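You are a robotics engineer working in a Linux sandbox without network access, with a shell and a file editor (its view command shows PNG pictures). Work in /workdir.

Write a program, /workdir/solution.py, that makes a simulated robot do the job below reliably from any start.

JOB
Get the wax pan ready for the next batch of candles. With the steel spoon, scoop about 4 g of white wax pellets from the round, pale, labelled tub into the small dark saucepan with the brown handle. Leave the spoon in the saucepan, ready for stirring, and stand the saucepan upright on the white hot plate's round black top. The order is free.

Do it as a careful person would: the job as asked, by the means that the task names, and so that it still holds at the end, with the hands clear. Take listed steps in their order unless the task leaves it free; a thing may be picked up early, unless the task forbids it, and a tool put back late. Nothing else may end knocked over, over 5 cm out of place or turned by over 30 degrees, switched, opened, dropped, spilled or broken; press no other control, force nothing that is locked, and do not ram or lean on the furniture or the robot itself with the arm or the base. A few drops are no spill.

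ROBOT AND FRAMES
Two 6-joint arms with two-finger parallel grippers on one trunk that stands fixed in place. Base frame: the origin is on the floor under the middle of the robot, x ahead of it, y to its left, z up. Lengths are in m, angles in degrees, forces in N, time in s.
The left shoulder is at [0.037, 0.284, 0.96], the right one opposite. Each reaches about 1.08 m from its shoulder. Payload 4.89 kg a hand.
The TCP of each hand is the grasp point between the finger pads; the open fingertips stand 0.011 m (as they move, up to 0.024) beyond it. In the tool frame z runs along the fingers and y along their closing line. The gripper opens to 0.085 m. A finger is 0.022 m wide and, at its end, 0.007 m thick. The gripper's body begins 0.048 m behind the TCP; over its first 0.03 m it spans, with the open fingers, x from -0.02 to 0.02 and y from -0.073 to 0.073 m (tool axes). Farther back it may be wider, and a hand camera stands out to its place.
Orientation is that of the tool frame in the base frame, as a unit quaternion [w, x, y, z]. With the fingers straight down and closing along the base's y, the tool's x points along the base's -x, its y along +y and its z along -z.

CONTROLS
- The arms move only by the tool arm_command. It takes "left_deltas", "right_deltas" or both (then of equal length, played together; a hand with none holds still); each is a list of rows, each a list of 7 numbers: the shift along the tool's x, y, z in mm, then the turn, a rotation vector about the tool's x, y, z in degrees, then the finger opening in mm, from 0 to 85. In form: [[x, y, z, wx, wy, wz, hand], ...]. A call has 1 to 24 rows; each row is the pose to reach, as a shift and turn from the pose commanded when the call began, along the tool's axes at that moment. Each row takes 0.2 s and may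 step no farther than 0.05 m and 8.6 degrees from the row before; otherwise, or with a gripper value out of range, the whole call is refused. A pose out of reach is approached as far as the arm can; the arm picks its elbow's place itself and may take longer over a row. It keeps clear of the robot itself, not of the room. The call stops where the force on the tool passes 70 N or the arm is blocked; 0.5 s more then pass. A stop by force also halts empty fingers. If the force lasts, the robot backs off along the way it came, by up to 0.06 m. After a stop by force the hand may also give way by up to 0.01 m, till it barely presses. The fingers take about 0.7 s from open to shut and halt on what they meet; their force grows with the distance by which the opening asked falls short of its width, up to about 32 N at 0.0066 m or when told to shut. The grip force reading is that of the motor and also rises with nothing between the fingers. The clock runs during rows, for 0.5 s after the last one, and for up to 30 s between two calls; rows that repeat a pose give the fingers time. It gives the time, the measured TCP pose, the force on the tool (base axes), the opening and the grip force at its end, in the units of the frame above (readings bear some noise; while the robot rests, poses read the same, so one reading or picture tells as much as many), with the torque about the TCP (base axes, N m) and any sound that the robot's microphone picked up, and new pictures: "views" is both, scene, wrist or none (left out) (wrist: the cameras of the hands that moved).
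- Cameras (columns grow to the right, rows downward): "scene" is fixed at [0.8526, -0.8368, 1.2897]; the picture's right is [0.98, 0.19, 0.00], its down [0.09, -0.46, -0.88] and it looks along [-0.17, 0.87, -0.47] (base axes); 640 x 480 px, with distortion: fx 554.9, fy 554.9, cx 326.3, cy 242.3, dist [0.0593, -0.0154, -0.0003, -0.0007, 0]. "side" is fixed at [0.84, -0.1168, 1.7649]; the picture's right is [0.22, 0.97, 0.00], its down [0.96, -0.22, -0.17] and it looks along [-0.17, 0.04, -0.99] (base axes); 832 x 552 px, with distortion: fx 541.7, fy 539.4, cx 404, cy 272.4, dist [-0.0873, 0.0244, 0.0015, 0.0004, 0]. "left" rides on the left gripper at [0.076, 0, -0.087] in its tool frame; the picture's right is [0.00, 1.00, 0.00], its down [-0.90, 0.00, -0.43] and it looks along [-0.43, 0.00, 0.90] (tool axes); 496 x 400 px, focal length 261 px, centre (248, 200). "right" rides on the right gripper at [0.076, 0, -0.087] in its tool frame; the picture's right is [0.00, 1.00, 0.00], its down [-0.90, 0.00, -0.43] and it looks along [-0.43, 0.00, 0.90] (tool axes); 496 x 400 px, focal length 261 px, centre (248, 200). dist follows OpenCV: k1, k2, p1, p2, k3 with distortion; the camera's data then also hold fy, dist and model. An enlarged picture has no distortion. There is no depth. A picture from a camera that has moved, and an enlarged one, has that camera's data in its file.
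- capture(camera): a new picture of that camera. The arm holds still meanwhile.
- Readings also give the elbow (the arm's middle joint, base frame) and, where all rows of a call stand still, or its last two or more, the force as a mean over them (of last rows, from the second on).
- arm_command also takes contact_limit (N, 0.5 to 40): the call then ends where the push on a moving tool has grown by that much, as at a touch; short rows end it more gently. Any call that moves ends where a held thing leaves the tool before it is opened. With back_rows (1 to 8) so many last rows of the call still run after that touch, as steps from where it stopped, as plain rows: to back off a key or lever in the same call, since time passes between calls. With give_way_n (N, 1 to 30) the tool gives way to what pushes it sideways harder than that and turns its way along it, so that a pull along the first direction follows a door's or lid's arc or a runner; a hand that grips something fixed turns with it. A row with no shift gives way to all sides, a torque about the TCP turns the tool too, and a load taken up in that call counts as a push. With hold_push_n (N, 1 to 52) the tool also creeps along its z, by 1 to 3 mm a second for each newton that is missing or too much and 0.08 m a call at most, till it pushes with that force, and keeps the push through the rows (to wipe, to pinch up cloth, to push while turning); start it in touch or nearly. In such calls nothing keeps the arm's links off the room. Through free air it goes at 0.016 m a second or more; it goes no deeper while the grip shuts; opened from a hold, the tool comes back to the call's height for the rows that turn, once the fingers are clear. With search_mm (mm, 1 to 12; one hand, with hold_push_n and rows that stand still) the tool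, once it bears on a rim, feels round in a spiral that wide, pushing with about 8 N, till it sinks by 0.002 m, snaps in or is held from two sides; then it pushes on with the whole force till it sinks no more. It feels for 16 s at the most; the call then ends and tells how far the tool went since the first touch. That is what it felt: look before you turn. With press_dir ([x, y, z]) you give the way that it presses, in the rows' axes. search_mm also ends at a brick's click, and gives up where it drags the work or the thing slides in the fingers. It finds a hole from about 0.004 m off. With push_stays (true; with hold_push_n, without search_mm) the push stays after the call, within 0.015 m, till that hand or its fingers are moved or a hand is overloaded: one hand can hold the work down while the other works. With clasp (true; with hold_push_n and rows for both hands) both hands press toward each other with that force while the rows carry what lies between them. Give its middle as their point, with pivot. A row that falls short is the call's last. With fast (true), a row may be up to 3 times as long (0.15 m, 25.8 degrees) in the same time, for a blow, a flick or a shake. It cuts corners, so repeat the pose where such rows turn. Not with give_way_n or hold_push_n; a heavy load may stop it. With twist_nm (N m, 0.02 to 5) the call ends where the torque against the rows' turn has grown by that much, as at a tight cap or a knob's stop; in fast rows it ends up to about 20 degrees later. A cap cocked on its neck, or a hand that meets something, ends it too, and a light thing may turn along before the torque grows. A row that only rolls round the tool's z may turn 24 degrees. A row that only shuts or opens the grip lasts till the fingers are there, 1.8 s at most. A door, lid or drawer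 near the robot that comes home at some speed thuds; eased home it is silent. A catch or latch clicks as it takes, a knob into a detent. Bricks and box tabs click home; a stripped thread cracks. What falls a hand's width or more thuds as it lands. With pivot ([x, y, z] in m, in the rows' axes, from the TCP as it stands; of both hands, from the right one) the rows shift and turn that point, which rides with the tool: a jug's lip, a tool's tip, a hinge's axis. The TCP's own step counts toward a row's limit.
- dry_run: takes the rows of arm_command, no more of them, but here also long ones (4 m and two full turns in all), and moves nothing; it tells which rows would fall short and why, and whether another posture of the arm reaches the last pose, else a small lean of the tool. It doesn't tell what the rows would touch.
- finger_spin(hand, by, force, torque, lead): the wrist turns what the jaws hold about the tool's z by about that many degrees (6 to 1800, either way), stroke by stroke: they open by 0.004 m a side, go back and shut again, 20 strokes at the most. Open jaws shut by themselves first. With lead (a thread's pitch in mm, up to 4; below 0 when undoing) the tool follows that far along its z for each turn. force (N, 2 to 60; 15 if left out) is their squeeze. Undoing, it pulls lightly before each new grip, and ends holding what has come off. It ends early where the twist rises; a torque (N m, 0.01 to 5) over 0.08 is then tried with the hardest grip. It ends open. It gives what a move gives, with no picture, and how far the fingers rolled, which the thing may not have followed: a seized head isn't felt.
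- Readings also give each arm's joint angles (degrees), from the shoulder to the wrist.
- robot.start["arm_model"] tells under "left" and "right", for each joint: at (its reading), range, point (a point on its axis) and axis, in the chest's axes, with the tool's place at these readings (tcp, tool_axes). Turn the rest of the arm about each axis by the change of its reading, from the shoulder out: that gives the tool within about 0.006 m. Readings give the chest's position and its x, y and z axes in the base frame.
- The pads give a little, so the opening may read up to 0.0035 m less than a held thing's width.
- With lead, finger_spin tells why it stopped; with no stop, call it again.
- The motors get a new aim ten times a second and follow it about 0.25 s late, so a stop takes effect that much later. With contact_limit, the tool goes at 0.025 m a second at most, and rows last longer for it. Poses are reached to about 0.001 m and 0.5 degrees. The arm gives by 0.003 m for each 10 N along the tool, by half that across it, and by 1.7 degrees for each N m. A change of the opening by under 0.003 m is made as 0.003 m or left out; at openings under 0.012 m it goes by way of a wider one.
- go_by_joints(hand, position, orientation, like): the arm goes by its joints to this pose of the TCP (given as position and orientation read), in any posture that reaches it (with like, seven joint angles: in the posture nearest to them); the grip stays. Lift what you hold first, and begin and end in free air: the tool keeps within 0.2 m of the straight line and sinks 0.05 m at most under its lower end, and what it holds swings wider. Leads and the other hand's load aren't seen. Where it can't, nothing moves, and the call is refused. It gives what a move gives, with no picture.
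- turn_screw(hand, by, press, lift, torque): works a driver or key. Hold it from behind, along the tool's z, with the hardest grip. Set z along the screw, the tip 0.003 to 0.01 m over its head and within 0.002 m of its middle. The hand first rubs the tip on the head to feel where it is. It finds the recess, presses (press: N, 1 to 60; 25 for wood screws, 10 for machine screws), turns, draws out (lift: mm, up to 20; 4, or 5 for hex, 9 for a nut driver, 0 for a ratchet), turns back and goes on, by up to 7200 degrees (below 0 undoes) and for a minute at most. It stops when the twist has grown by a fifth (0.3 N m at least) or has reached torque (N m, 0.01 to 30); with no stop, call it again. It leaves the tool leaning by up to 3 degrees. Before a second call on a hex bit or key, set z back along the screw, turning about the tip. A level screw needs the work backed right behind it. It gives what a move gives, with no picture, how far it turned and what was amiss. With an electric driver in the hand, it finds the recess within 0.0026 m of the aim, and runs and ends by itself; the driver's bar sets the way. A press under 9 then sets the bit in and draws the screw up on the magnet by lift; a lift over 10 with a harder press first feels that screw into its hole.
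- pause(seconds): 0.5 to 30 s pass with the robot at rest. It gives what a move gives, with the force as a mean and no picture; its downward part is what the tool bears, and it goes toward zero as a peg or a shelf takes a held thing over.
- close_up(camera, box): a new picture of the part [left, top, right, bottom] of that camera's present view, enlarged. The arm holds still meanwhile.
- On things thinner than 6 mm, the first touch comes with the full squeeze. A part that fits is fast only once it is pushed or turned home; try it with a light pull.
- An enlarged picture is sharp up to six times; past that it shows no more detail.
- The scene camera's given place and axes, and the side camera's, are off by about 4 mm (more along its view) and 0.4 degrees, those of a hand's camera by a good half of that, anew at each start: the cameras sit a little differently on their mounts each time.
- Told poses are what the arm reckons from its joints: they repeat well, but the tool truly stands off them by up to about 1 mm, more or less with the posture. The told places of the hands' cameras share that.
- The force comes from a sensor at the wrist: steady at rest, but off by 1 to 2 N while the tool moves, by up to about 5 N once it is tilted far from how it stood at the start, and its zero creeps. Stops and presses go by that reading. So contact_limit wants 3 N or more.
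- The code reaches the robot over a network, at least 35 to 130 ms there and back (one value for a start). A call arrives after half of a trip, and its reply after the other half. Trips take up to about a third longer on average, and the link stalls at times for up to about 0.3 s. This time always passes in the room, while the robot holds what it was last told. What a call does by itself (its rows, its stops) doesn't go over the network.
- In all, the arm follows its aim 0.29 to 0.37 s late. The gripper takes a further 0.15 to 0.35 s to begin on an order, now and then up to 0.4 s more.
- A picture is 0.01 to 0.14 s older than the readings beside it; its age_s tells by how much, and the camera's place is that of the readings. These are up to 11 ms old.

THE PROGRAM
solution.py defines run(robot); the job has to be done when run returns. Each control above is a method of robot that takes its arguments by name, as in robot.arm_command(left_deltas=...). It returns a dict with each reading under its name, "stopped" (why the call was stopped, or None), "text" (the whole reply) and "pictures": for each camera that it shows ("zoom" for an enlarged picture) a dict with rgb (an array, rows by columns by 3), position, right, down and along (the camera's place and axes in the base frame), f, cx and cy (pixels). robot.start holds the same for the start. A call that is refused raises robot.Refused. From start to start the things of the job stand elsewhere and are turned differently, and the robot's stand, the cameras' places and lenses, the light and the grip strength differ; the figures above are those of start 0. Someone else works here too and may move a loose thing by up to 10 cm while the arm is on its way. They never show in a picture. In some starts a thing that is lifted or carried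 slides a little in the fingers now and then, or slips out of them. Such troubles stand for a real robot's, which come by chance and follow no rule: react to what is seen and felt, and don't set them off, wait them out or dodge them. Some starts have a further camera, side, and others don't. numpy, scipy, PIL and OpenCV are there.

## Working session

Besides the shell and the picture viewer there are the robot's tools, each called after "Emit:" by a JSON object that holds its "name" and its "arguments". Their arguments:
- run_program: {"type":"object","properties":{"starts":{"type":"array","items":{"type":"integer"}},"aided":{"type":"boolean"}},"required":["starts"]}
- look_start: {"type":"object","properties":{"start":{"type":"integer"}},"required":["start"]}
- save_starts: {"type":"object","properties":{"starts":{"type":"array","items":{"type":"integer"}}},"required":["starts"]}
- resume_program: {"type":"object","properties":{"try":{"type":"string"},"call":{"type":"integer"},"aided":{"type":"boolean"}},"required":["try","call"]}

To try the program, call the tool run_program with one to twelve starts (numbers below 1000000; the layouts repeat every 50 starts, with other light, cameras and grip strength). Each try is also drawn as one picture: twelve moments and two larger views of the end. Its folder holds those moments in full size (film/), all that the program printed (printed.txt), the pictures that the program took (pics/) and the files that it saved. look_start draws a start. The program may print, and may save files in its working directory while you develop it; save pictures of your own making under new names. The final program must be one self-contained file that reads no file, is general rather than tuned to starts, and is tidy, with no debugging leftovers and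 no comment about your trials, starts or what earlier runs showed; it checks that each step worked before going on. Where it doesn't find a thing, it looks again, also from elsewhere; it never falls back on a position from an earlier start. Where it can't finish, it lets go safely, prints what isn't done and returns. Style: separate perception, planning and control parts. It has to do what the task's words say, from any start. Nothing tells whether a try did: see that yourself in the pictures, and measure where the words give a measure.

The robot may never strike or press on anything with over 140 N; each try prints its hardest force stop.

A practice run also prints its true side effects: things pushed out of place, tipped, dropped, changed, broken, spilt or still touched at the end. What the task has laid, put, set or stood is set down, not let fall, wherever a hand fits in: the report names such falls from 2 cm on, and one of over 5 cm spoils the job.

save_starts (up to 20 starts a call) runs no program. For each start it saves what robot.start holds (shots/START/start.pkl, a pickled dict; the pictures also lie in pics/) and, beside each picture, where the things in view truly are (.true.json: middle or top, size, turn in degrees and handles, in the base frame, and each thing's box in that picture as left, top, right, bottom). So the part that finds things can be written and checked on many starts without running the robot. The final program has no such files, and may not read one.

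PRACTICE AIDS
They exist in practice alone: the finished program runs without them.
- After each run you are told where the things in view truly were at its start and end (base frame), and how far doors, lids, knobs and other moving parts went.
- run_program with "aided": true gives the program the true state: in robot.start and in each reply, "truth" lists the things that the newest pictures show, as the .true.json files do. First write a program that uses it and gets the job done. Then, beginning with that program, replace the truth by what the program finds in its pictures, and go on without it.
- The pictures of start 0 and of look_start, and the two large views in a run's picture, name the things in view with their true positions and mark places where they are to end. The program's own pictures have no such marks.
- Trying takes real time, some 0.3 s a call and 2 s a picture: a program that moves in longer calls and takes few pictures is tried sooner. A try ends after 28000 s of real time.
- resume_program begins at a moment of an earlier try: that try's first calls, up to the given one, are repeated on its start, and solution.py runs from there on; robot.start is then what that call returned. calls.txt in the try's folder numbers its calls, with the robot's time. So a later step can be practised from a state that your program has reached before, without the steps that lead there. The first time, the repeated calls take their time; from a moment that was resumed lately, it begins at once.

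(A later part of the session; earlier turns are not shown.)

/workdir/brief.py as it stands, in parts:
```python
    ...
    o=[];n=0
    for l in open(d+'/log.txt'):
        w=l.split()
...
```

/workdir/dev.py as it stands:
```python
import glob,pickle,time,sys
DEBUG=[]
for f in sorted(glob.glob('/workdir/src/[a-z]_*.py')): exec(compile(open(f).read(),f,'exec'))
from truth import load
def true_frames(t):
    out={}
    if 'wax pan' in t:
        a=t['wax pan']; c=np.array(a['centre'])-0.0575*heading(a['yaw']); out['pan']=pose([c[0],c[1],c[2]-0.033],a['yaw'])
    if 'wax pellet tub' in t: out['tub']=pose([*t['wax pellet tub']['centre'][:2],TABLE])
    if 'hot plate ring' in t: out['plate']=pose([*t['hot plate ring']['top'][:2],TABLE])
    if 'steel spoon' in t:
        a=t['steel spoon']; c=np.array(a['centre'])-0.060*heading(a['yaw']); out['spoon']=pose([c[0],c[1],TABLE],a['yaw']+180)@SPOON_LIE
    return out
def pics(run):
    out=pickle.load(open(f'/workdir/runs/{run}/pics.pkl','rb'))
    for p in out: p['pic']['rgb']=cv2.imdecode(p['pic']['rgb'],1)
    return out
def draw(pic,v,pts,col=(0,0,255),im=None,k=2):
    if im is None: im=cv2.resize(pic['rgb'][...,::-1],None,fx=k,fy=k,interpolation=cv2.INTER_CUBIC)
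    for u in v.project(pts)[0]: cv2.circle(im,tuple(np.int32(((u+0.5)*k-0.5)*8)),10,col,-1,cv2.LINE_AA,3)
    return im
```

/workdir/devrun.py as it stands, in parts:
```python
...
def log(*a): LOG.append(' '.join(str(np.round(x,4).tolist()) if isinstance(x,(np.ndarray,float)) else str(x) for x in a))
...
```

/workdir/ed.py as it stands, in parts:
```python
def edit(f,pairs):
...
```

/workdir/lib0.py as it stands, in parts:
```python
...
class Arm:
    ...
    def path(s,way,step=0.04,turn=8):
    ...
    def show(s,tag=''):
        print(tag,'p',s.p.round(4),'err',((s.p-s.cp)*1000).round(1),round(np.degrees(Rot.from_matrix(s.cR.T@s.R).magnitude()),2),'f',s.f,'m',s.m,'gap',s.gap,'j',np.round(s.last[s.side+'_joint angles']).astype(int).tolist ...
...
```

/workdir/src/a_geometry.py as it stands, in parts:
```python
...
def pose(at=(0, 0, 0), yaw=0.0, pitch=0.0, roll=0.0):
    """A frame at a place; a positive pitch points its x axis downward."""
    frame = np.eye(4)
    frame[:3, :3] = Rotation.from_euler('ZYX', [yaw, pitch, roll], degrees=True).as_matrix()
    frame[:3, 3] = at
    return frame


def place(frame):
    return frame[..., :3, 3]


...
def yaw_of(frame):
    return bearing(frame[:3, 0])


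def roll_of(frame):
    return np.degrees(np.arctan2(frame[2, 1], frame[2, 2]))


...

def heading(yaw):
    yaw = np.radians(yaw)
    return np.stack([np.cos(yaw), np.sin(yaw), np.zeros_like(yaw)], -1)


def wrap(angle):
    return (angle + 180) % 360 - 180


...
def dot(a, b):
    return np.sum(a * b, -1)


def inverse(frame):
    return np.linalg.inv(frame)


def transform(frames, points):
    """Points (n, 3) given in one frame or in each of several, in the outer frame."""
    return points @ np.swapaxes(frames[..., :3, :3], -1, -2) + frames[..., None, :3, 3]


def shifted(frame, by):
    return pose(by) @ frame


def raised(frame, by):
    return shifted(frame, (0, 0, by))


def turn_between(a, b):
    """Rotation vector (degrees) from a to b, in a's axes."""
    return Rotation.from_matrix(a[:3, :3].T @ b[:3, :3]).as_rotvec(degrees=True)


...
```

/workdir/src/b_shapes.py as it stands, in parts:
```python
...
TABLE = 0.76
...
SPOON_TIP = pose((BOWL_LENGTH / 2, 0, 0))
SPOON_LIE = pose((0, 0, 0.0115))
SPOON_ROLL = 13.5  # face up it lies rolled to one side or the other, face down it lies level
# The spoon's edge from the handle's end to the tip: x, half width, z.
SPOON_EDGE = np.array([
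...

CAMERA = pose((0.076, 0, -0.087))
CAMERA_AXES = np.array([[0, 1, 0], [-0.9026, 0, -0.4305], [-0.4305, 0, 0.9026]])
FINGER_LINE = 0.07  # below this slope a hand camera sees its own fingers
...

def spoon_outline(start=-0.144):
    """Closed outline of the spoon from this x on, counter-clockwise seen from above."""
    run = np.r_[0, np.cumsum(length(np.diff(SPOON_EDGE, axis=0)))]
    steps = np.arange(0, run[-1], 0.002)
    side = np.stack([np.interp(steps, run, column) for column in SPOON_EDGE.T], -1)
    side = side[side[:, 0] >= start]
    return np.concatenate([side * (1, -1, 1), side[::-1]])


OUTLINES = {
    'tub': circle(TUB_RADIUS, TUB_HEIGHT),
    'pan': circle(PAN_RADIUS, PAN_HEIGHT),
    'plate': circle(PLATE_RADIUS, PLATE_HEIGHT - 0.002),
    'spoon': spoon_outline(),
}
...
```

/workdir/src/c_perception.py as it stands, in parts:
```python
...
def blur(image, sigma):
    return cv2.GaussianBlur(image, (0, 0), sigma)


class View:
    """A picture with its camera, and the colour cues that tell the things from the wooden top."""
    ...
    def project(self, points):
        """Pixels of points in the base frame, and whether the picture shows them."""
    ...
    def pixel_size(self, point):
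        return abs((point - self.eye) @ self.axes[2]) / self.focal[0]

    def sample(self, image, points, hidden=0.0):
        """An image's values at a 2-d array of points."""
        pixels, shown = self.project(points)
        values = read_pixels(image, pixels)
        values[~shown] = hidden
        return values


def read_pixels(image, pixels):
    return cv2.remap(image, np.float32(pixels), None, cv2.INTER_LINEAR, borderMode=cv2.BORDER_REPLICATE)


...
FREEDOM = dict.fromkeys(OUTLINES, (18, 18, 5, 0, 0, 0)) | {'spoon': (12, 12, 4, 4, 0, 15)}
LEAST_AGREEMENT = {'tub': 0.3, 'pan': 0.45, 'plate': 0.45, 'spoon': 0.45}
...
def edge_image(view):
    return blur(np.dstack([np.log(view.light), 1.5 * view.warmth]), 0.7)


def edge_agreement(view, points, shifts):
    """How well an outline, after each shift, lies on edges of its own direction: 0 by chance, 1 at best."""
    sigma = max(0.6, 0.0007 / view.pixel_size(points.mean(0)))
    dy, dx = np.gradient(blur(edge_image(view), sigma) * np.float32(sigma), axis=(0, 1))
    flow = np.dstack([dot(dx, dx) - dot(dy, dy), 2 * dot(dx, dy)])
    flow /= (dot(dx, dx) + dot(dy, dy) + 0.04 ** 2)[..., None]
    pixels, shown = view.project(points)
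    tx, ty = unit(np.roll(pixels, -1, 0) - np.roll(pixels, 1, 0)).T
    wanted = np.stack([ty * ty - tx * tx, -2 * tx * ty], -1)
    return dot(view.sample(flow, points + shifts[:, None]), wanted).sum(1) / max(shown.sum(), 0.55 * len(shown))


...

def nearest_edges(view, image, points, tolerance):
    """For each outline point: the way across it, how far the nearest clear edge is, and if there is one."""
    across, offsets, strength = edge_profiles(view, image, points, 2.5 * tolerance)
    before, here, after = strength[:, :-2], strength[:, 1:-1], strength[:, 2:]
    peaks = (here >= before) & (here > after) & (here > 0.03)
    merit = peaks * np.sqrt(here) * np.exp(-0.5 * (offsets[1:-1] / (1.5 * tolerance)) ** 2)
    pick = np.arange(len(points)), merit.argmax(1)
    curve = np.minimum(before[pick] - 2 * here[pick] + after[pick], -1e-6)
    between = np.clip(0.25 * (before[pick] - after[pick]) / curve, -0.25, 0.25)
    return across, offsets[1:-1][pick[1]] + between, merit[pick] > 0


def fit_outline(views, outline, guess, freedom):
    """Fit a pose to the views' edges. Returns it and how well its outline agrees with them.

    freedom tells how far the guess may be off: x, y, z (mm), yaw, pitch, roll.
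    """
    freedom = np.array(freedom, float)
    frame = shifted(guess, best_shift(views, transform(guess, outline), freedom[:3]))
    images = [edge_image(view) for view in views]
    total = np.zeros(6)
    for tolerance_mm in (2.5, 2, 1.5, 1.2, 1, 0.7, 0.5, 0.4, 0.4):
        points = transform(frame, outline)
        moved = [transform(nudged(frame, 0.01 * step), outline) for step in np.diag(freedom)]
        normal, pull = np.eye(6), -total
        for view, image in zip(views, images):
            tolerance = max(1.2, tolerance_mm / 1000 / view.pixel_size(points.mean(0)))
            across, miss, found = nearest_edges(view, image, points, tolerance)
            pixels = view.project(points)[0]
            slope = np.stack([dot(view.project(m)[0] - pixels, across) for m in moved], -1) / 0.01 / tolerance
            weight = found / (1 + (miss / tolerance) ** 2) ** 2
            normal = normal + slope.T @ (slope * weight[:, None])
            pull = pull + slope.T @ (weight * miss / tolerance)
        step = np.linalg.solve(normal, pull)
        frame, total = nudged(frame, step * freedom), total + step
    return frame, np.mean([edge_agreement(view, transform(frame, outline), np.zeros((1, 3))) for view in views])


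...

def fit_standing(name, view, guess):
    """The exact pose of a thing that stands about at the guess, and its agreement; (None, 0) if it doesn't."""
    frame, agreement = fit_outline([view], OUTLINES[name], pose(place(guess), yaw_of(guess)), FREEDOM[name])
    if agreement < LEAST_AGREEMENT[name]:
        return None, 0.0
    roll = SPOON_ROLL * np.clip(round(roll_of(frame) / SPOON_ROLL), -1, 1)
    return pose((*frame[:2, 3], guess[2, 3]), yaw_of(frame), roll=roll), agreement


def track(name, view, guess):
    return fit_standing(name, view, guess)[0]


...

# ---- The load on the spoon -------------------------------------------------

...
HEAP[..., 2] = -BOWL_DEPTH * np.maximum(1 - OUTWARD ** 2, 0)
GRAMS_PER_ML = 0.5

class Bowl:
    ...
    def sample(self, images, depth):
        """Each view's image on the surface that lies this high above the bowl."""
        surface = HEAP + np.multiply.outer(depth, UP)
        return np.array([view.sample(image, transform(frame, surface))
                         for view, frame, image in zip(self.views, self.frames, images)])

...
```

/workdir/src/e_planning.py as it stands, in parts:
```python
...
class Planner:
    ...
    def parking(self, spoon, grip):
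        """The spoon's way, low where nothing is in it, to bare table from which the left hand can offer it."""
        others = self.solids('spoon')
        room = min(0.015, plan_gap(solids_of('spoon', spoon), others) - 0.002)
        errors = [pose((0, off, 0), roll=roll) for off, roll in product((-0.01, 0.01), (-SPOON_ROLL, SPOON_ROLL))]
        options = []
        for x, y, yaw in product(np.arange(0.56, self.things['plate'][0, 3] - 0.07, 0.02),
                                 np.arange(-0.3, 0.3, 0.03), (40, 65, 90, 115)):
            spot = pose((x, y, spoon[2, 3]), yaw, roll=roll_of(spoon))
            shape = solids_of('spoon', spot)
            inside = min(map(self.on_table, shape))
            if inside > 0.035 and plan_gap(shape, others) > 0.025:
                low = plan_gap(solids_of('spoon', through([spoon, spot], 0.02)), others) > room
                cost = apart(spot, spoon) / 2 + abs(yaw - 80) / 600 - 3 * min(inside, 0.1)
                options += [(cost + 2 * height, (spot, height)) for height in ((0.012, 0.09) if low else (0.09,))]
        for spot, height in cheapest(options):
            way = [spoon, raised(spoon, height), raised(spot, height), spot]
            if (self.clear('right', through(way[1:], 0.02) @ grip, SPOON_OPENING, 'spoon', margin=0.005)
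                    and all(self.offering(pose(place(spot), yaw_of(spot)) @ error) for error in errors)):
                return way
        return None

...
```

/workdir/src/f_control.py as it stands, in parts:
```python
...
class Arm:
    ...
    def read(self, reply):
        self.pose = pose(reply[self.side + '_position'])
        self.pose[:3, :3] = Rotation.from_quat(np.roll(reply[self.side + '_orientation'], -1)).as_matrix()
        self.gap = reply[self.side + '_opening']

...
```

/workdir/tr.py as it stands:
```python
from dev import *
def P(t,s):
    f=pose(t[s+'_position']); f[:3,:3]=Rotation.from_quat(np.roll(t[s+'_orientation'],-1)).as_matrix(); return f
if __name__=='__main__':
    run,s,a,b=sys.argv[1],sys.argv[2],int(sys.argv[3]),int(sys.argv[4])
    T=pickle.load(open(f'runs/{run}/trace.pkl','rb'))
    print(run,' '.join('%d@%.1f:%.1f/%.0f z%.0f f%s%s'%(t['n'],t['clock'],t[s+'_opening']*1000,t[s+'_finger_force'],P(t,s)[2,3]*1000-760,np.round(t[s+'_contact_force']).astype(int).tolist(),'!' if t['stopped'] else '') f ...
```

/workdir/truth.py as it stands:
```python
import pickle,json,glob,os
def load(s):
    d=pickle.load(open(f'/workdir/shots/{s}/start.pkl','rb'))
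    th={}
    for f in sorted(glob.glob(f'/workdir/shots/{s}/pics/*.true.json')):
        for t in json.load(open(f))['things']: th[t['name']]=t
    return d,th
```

View /workdir/tmp/v.png

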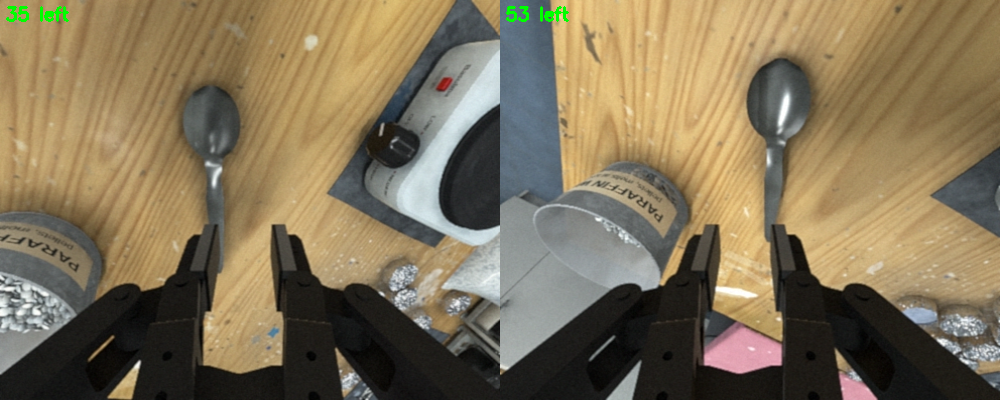

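```bash
cd /workdir && cat > /tmp/a.py <<'EOF'
import sys; sys.path.insert(0,'/workdir')
from dev import *
import re
ims=[];R=[]
for run in sorted(glob.glob('runs/02[78]_start*')):
    L=open(run+'/log.txt').read()
    if "cal_end" not in L: continue
    piles=re.findall(r'PILE (\[.*?\]) \S+ (\S+)',L); Z=[p for p in pics(run[5:]) if p['cam']=='zoom'][-len(piles):]
    for (at,est),p in zip(piles,Z):
        v=View(p['pic']); c=np.array(eval(at)); st=0.0003
        G=np.stack(np.meshgrid(np.arange(-0.066,0.066,st),np.arange(-0.066,0.066,st),0.002,indexing='ij'),-1)[:,:,0]+c
        im=v.sample(p['pic']['rgb'][...,::-1].copy(),G,0); cv2.putText(im,'%s %.2f'%(run[7:].replace('_start','/'),float(est)*(1.1 if '027' in run else 1)),(5,20),0,0.6,(0,0,255),2); ims.append(im)
print(len(ims))
while len(ims)%4: ims.append(ims[0]*0)
cv2.imwrite('tmp/v.png',np.vstack([np.hstack(ims[i:i+4]) for i in range(0,len(ims),4)]))
EOF
python /tmp/a.py
```

```text
11
```

View /workdir/tmp/v.png

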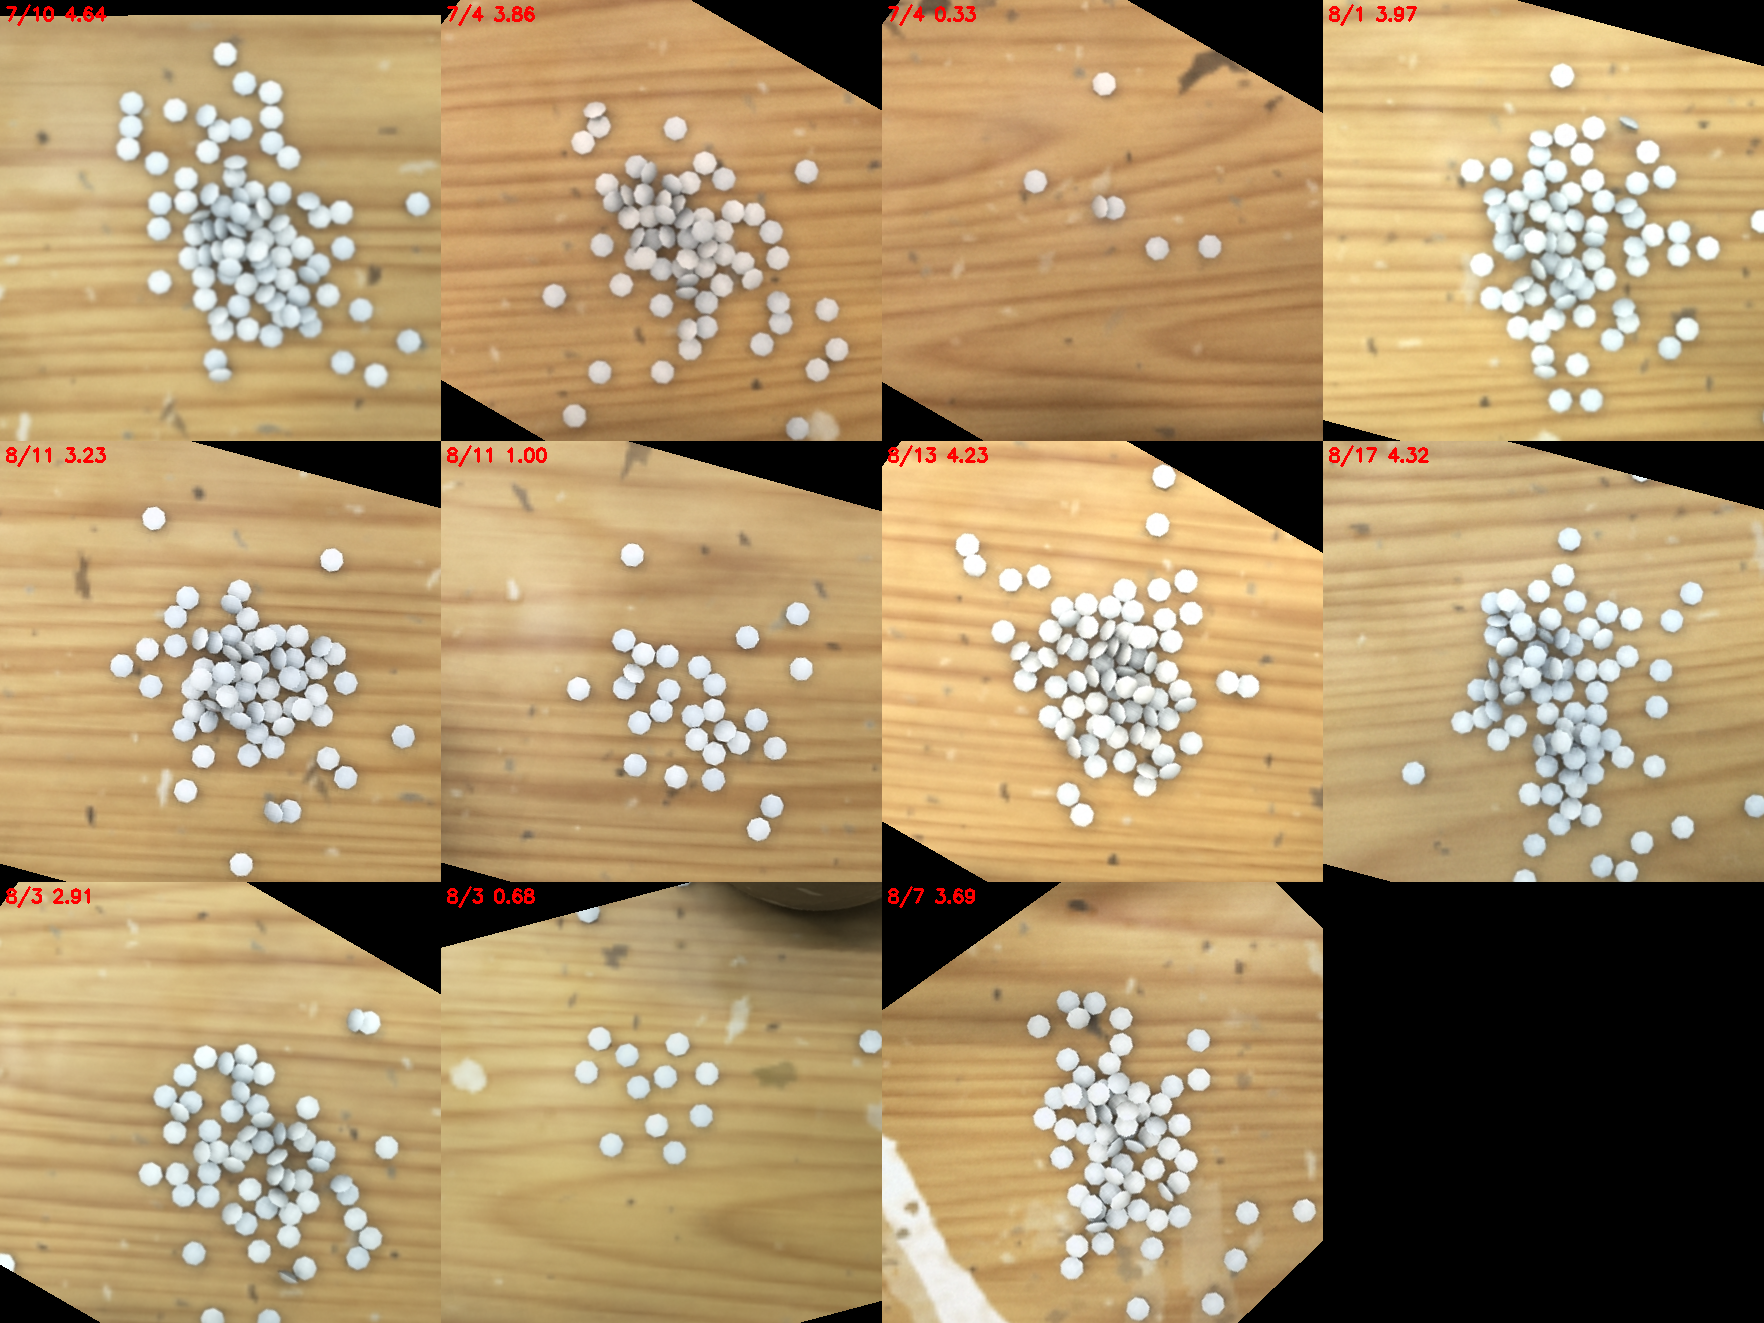

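```bash
cd /workdir && cp -r src tmp/src_v2 && cat > /tmp/e1.py <<'EOF'
import sys; sys.path.insert(0,'/workdir')
from ed import edit
edit('/workdir/src/a_geometry.py',[
(("def roll_of(frame):","def heading"),'''def pitch_of(frame):
    return -np.degrees(np.arcsin(frame[2, 0]))


def roll_of(frame):
    return np.degrees(np.arctan2(frame[2, 1], frame[2, 2]))


'''),
("def turn_between(a, b):",'''def swung(frame, about, by):
    """The frame after a turn about the upright through a point."""
    return pose(about, by) @ shifted(frame, -about)


def turn_between(a, b):'''),
])
edit('/workdir/src/b_shapes.py',[
("SPOON_LIE =","SPOON_MIDDLE = pose((-0.06, 0, 0))\nSPOON_LIE ="),
("SPOON_ROLL = 13.5  # face up it lies rolled to one side or the other, face down it lies level\n",""),
("def spoon_outline(start",'''def face_down(spoon):
    return spoon[2, 2] < 0


def spoon_outline(start'''),
])
edit('/workdir/src/c_perception.py',[
(("def edge_agreement(view, points, shifts):","def nearest_edges"),'''def edge_agreement(view, outlines, softness=0.0007):
    """How well each outline lies on edges of its own direction: 0 by chance, 1 at best."""
    sigma = max(0.6, softness / view.pixel_size(outlines[:, 0].mean(0)))
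    dy, dx = np.gradient(blur(edge_image(view), sigma) * np.float32(sigma), axis=(0, 1))
    flow = np.dstack([dot(dx, dx) - dot(dy, dy), 2 * dot(dx, dy)])
    flow /= (dot(dx, dx) + dot(dy, dy) + 0.04 ** 2)[..., None]
    pixels, shown = view.project(outlines)
    tx, ty = np.moveaxis(np.roll(pixels, -1, 1) - np.roll(pixels, 1, 1), -1, 0)
    straight, slanted = np.moveaxis(read_pixels(flow, pixels), -1, 0)
    match = shown * (straight * (ty * ty - tx * tx) - slanted * 2 * tx * ty) / (tx * tx + ty * ty + 1e-9)
    return match.sum(1) / np.maximum(shown.sum(1), 0.55 * shown.shape[1])


def best_shift(views, points, reach):
    """The shift, up to reach (mm, per axis), with which an outline agrees best with the views."""
    shifts = np.array(list(product(*[np.linspace(-r, r, 2 * int(r / 1.5) + 1) / 1000 for r in reach])))
    return shifts[sum(edge_agreement(view, points + shifts[:, None]) for view in views).argmax()]


'''),
("edge_agreement(view, transform(frame, outline), np.zeros((1, 3)))","edge_agreement(view, transform(frame[None], outline))"),
(("def fit_standing(name, view, guess):","def track"),'''def fit_standing(name, view, guess):
    """The exact pose of a thing that stands about at the guess, and its agreement; (None, 0) if it doesn't."""
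    frame, agreement = fit_outline([view], OUTLINES[name], guess, FREEDOM[name])
    if agreement < LEAST_AGREEMENT[name]:
        return None, 0.0
    return pose((*frame[:2, 3], guess[2, 3]), yaw_of(frame), pitch_of(guess), roll_of(guess)), agreement


'''),
("# ---- The load on the spoon",'''# ---- The spoon in any attitude ---------------------------------------------
# A state is a row of six: the place of the spoon's middle, yaw, pitch and roll.

def spoon_frames(states):
    frames = np.tile(np.eye(4), (len(states), 1, 1))
    frames[:, :3, :3] = Rotation.from_euler('ZYX', states[:, 3:], degrees=True).as_matrix()
    frames[:, :3, 3] = states[:, :3]
    return frames @ inverse(SPOON_MIDDLE)


def fallen_states(spot, dice, count=150000):
    """Random states near a spot: lying on the table, leaning on something or lying across it."""
    pitch = dice.uniform(-30, 50, count) * (dice.random(count) < 0.85)
    lift = dice.uniform(0, 0.07, count) * dice.random(count) ** 2
    height = TABLE + 0.008 + 0.085 * np.abs(np.sin(np.radians(pitch))) + lift
    return np.c_[spot[:2] + dice.uniform(-0.11, 0.11, (count, 2)), height, dice.uniform(0, 360, count), pitch, 0 * lift]


def best_states(views, states, softness, count):
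    """The states in which the spoon's outline lies best on edges and its spine on steel grey."""
    scores = []
    for batch in np.array_split(states, 1 + len(states) // 10000):
        frames = spoon_frames(batch)
        outlines, spines = transform(frames, OUTLINES['spoon'][::4]), transform(frames, SPOON_SPINE)
        scores.append(sum(edge_agreement(view, outlines, softness) * view.sample(view.grey, spines).mean(1)
                          for view in views))
    return states[np.argsort(-np.concatenate(scores))[:count]]


def fit_spoon(views, guess, anywhere=False):
    """The spoon's full pose, on either face, and its agreement: near the guess, or anywhere around it."""
    dice, middle, fits = np.random.default_rng(0), place(guess @ SPOON_MIDDLE), []
    seeds = np.array([[*middle, yaw_of(guess), pitch_of(guess), 0]])
    if anywhere:
        seeds = best_states(views, fallen_states(middle, dice), 0.003, 600)
    for face in (0, 180):
        states = seeds + (0, 0, 0, 0, 0, face)
        for softness in (0.003, 0.003, 0.002, 0.0014, 0.001, 0.0007):
            brood = dice.choice(states, 2000 + 10 * len(seeds))
            brood += softness * dice.normal(size=brood.shape) * (1.7, 1.7, 3, 1200, 2000, 4000)
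            states = best_states(views, np.concatenate([states, brood]), softness, len(brood) // 40)
        fits.append(fit_outline(views, OUTLINES['spoon'], spoon_frames(states)[0], (3, 3, 6, 2, 4, 10)))
    spoon, agreement = max(fits, key=lambda fit: fit[1])
    hover = transform(spoon, SPOON_SPINE)[:, 2].min() - TABLE - 0.0015
    return raised(spoon, -hover * (hover < 0.008)), agreement


# ---- The load on the spoon'''),
("GRAMS_PER_ML = 0.5","GRAMS_PER_ML = 0.59"),
])
edit('/workdir/src/b_shapes.py',[
("\nCAMERA = pose","""SPOON_SPINE = np.array([(x, 0, z) for x, z in (
    (-143, -10), (-128, -8), (-114, -5.5), (-100, -3), (-80, -0.5), (-60, 2.2), (-41, 3.5), (-20, -3.5),
    (0, -9), (23, -1))]) / 1000

CAMERA = pose"""),
])
edit('/workdir/src/e_planning.py',[("(-SPOON_ROLL, SPOON_ROLL)","(-12, 12)")])
EOF
python /tmp/e1.py; cat > t_spoon.py <<'EOF'
from dev import *
def fr(f): return ' '.join('%.0f'%x for x in (*(place(f)*1000),yaw_of(f),pitch_of(f),roll_of(f)))
def cmp(f,t):
    c=transform(f,np.array([[-0.060,0,-0.003]]))[0]
    return 'err %s yaw %.0f tilt %.0f/%s'%(((c-t['centre'])*1000).round(),wrap(yaw_of(f)-180-t['yaw']),np.degrees(np.arccos(f[2,2])),t['tilt'])
def test(run,calls,anywhere,off=(0.03,-0.04,0),show=None):
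    P=[p for p in pics(run) if p['call'] in calls]; t=P[-1]['truth']['steel spoon']; V=[View(p['pic']) for p in P]
    g=true_frames(P[-1]['truth'])['spoon']; t0=time.time()
    f,a=fit_spoon(V,shifted(g,off if anywhere else (0.004,0.004,0)),anywhere)
    print(run,calls,fr(f),'agree %.2f'%a,cmp(f,t),'%.1fs'%(time.time()-t0))
    if show is not None: show.append(draw(P[0]['pic'],V[0],transform(f,OUTLINES['spoon'][::2]))[:520])
if __name__=='__main__':
    S=[]
    test('027_start5',(85,87),True,show=S); test('027_start5',(90,92),True,show=S); test('027_start5',(85,87,90,92),True)
    for r,c in (('028_start16',(43,45,48,50)),('028_start16',(8,10)),('028_start6',(74,76,79,81))):
        test(r,c,False); test(r,c,True)
    cv2.imwrite('tmp/v.png',np.hstack(S))
EOF
python t_spoon.py
```

```text
027_start5 (85, 87) 680 -40 830 145 -18 112 agree 0.73 err [  8. -24. -14.] yaw -13 tilt 111/31 3.2s
027_start5 (90, 92) 701 -59 853 -173 -36 21 agree 0.66 err [ 29.  -3. -11.] yaw 29 tilt 41/32 3.2s
027_start5 (85, 87, 90, 92) 668 -34 799 159 32 5 agree 0.62 err [-1. -2.  1.] yaw 1 tilt 32/32 6.1s
028_start16 (43, 45, 48, 50) 754 -121 775 111 -2 10 agree 0.84 err [2. 3. 3.] yaw -0 tilt 10/11 1.4s
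028_start16 (43, 45, 48, 50) 754 -121 775 111 -2 10 agree 0.84 err [2. 3. 3.] yaw -0 tilt 10/11 6.0s
028_start16 (8, 10) 913 -144 800 88 -12 -30 agree 0.39 err [18.  5. 16.] yaw 2 tilt 32/14 0.7s
028_start16 (8, 10) 911 -144 768 79 19 162 agree 0.38 err [ 4.  8. 21.] yaw -7 tilt 154/14 3.2s
028_start6 (74, 76, 79, 81) 728 16 762 165 4 -179 agree 0.87 err [-4. -0. -1.] yaw 1 tilt 176/175 1.4s
028_start6 (74, 76, 79, 81) 728 16 762 165 4 -179 agree 0.87 err [-4. -0. -1.] yaw 1 tilt 176/175 5.8s
```

View /workdir/tmp/v.png

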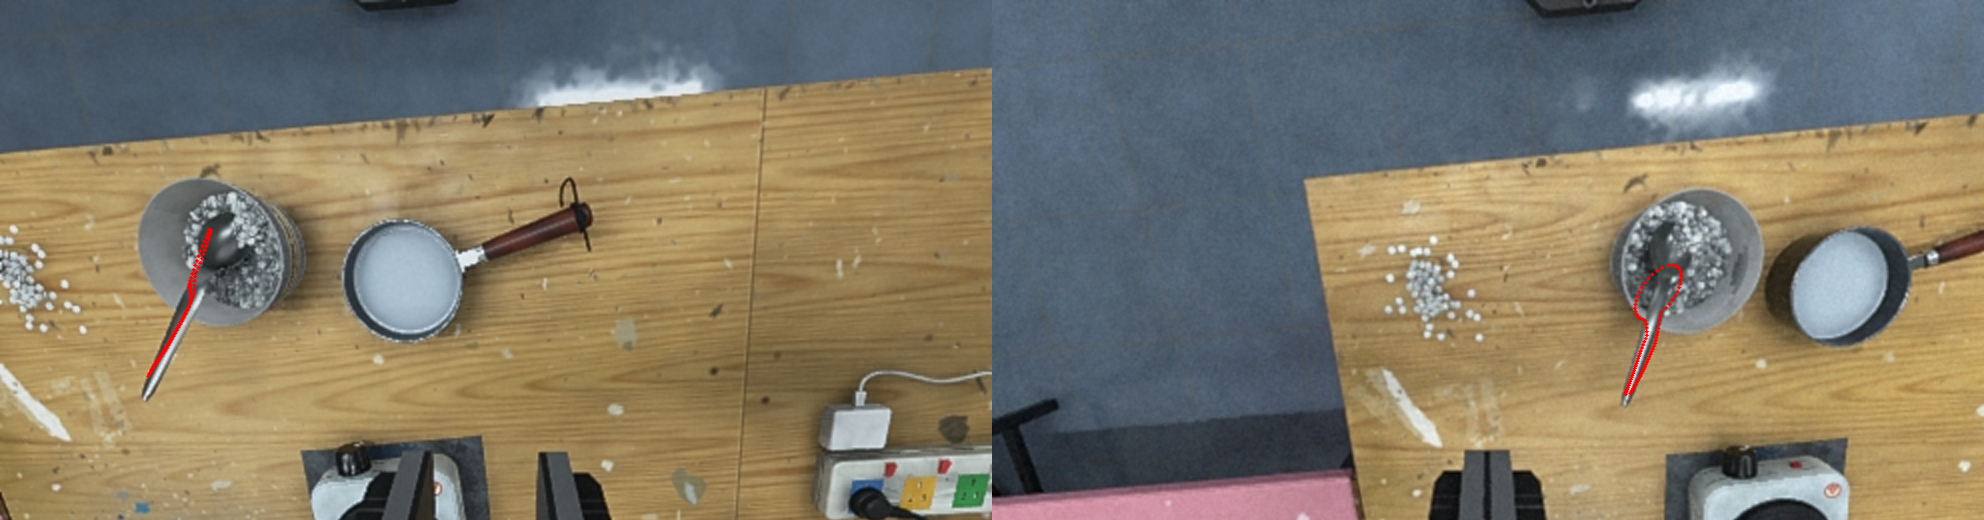

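```bash
cd /workdir && cat > /tmp/a.py <<'EOF'
import sys; sys.path.insert(0,'/workdir')
from tr import *
for run in sorted(glob.glob('runs/028_start*')):
    T=pickle.load(open(run+'/trace.pkl','rb')); PP=pics(run[5:]); o=[]
    for a,b in zip(T,T[1:]):
        for s in b['hand']:
            if 0.024<a[s+'_opening']<0.028 and b[s+'_opening']<0.016 and P(a,s)[2,3]<0.8:
                t=[p for p in PP if p['call']<=a['n']][-1]['truth']; S=true_frames(t)['spoon']; H=inverse(S)@P(a,s); z=H[:3,2]; tip=place(H)+z*(H[2,3]-0.003)/-z[2]
                o.append('%s t%d r%.0f l%.0f x%.0f y%.1f yaw%.0f g%.1f'%(s[0],t['steel spoon']['tilt'],np.degrees(np.arctan2(z[1],-z[2])),np.degrees(np.arctan2(z[0],-z[2])),tip[0]*1e3,tip[1]*1e3,yaw_of(H),b[s+'_opening']*1e3))
    print(run[14:],' | '.join(o))
EOF
python /tmp/a.py
```

```text
Traceback (most recent call last):
  File "/tmp/a.py", line 7, in <module>
    if 0.024<a[s+'_opening']<0.028 and b[s+'_opening']<0.016 and P(a,s)[2,3]<0.8:
             ~^^^^^^^^^^^^^^
KeyError: 'left_opening'
```

```bash
cd /workdir && sed -i "s/; PP=pics/; T=[t for t in T if t['hand']]; PP=pics/" /tmp/a.py; python /tmp/a.py
```

```text
1 r t14 r-14 l-0 x-45 y-1.0 yaw-0 g13.2 | l t11 r-14 l0 x-43 y0.8 yaw1 g13.2
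11 r t14 r-14 l-0 x-46 y2.6 yaw-1 g13.6 | l t11 r-14 l0 x-45 y1.9 yaw0 g13.6
12 r t14 r-14 l0 x-43 y0.9 yaw0 g12.8 | l t11 r-13 l0 x-43 y1.9 yaw1 g13.2 | r t175 r0 l-0 x-44 y-0.8 yaw-0 g13.2 | r t175 r-0 l-0 x-44 y-0.5 yaw-1 g13.6 | l t175 r-0 l0 x-44 y0.7 yaw0 g13.2
13 r t14 r-13 l0 x-43 y1.5 yaw0 g13.3 | r t15 r-13 l0 x-43 y2.0 yaw0 g13.3 | l t11 r-13 l0 x-42 y6.6 yaw-1 g13.3
14 r t14 r-13 l0 x-45 y2.3 yaw1 g13.2 | l t11 r-14 l-15 x-43 y4.0 yaw-4 g13.2
15 r t14 r-14 l1 x-42 y1.5 yaw0 g12.7 | r t25 r-14 l-0 x-42 y1.6 yaw-1 g12.4 | l t0 r-0 l-0 x-43 y0.2 yaw1 g13.2 | r t175 r0 l-0 x-43 y-0.4 yaw0 g13.2 | l t175 r-0 l-0 x-44 y-0.3 yaw0 g13.2
16 r t14 r-14 l0 x-44 y-3.2 yaw0 g13.3 | l t11 r-13 l0 x-47 y2.1 yaw0 g14.0 | l t11 r14 l-15 x-48 y0.8 yaw3 g3.5 | r t11 r13 l-0 x-43 y-4.6 yaw0 g13.3 | l t11 r13 l-15 x-47 y2.0 yaw4 g3.5
17 l t14 r-14 l15 x-44 y2.5 yaw3 g13.3
3 r t14 r-13 l0 x-41 y1.1 yaw0 g12.8 | l t11 r-14 l-0 x-45 y2.4 yaw0 g13.6
6 r t14 r-14 l-0 x-41 y3.6 yaw-0 g12.8 | l t0 r0 l-0 x-43 y1.4 yaw1 g12.8 | r t175 r-0 l0 x-40 y1.5 yaw0 g12.8 | l t174 r0 l0 x-44 y-0.2 yaw-1 g13.2 | l t175 r-14 l0 x-44 y3.1 yaw0 g0.0
7 r t14 r-13 l-0 x-43 y3.7 yaw-0 g12.9 | l t11 r14 l-15 x-47 y-0.7 yaw4 g14.0
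8 
```

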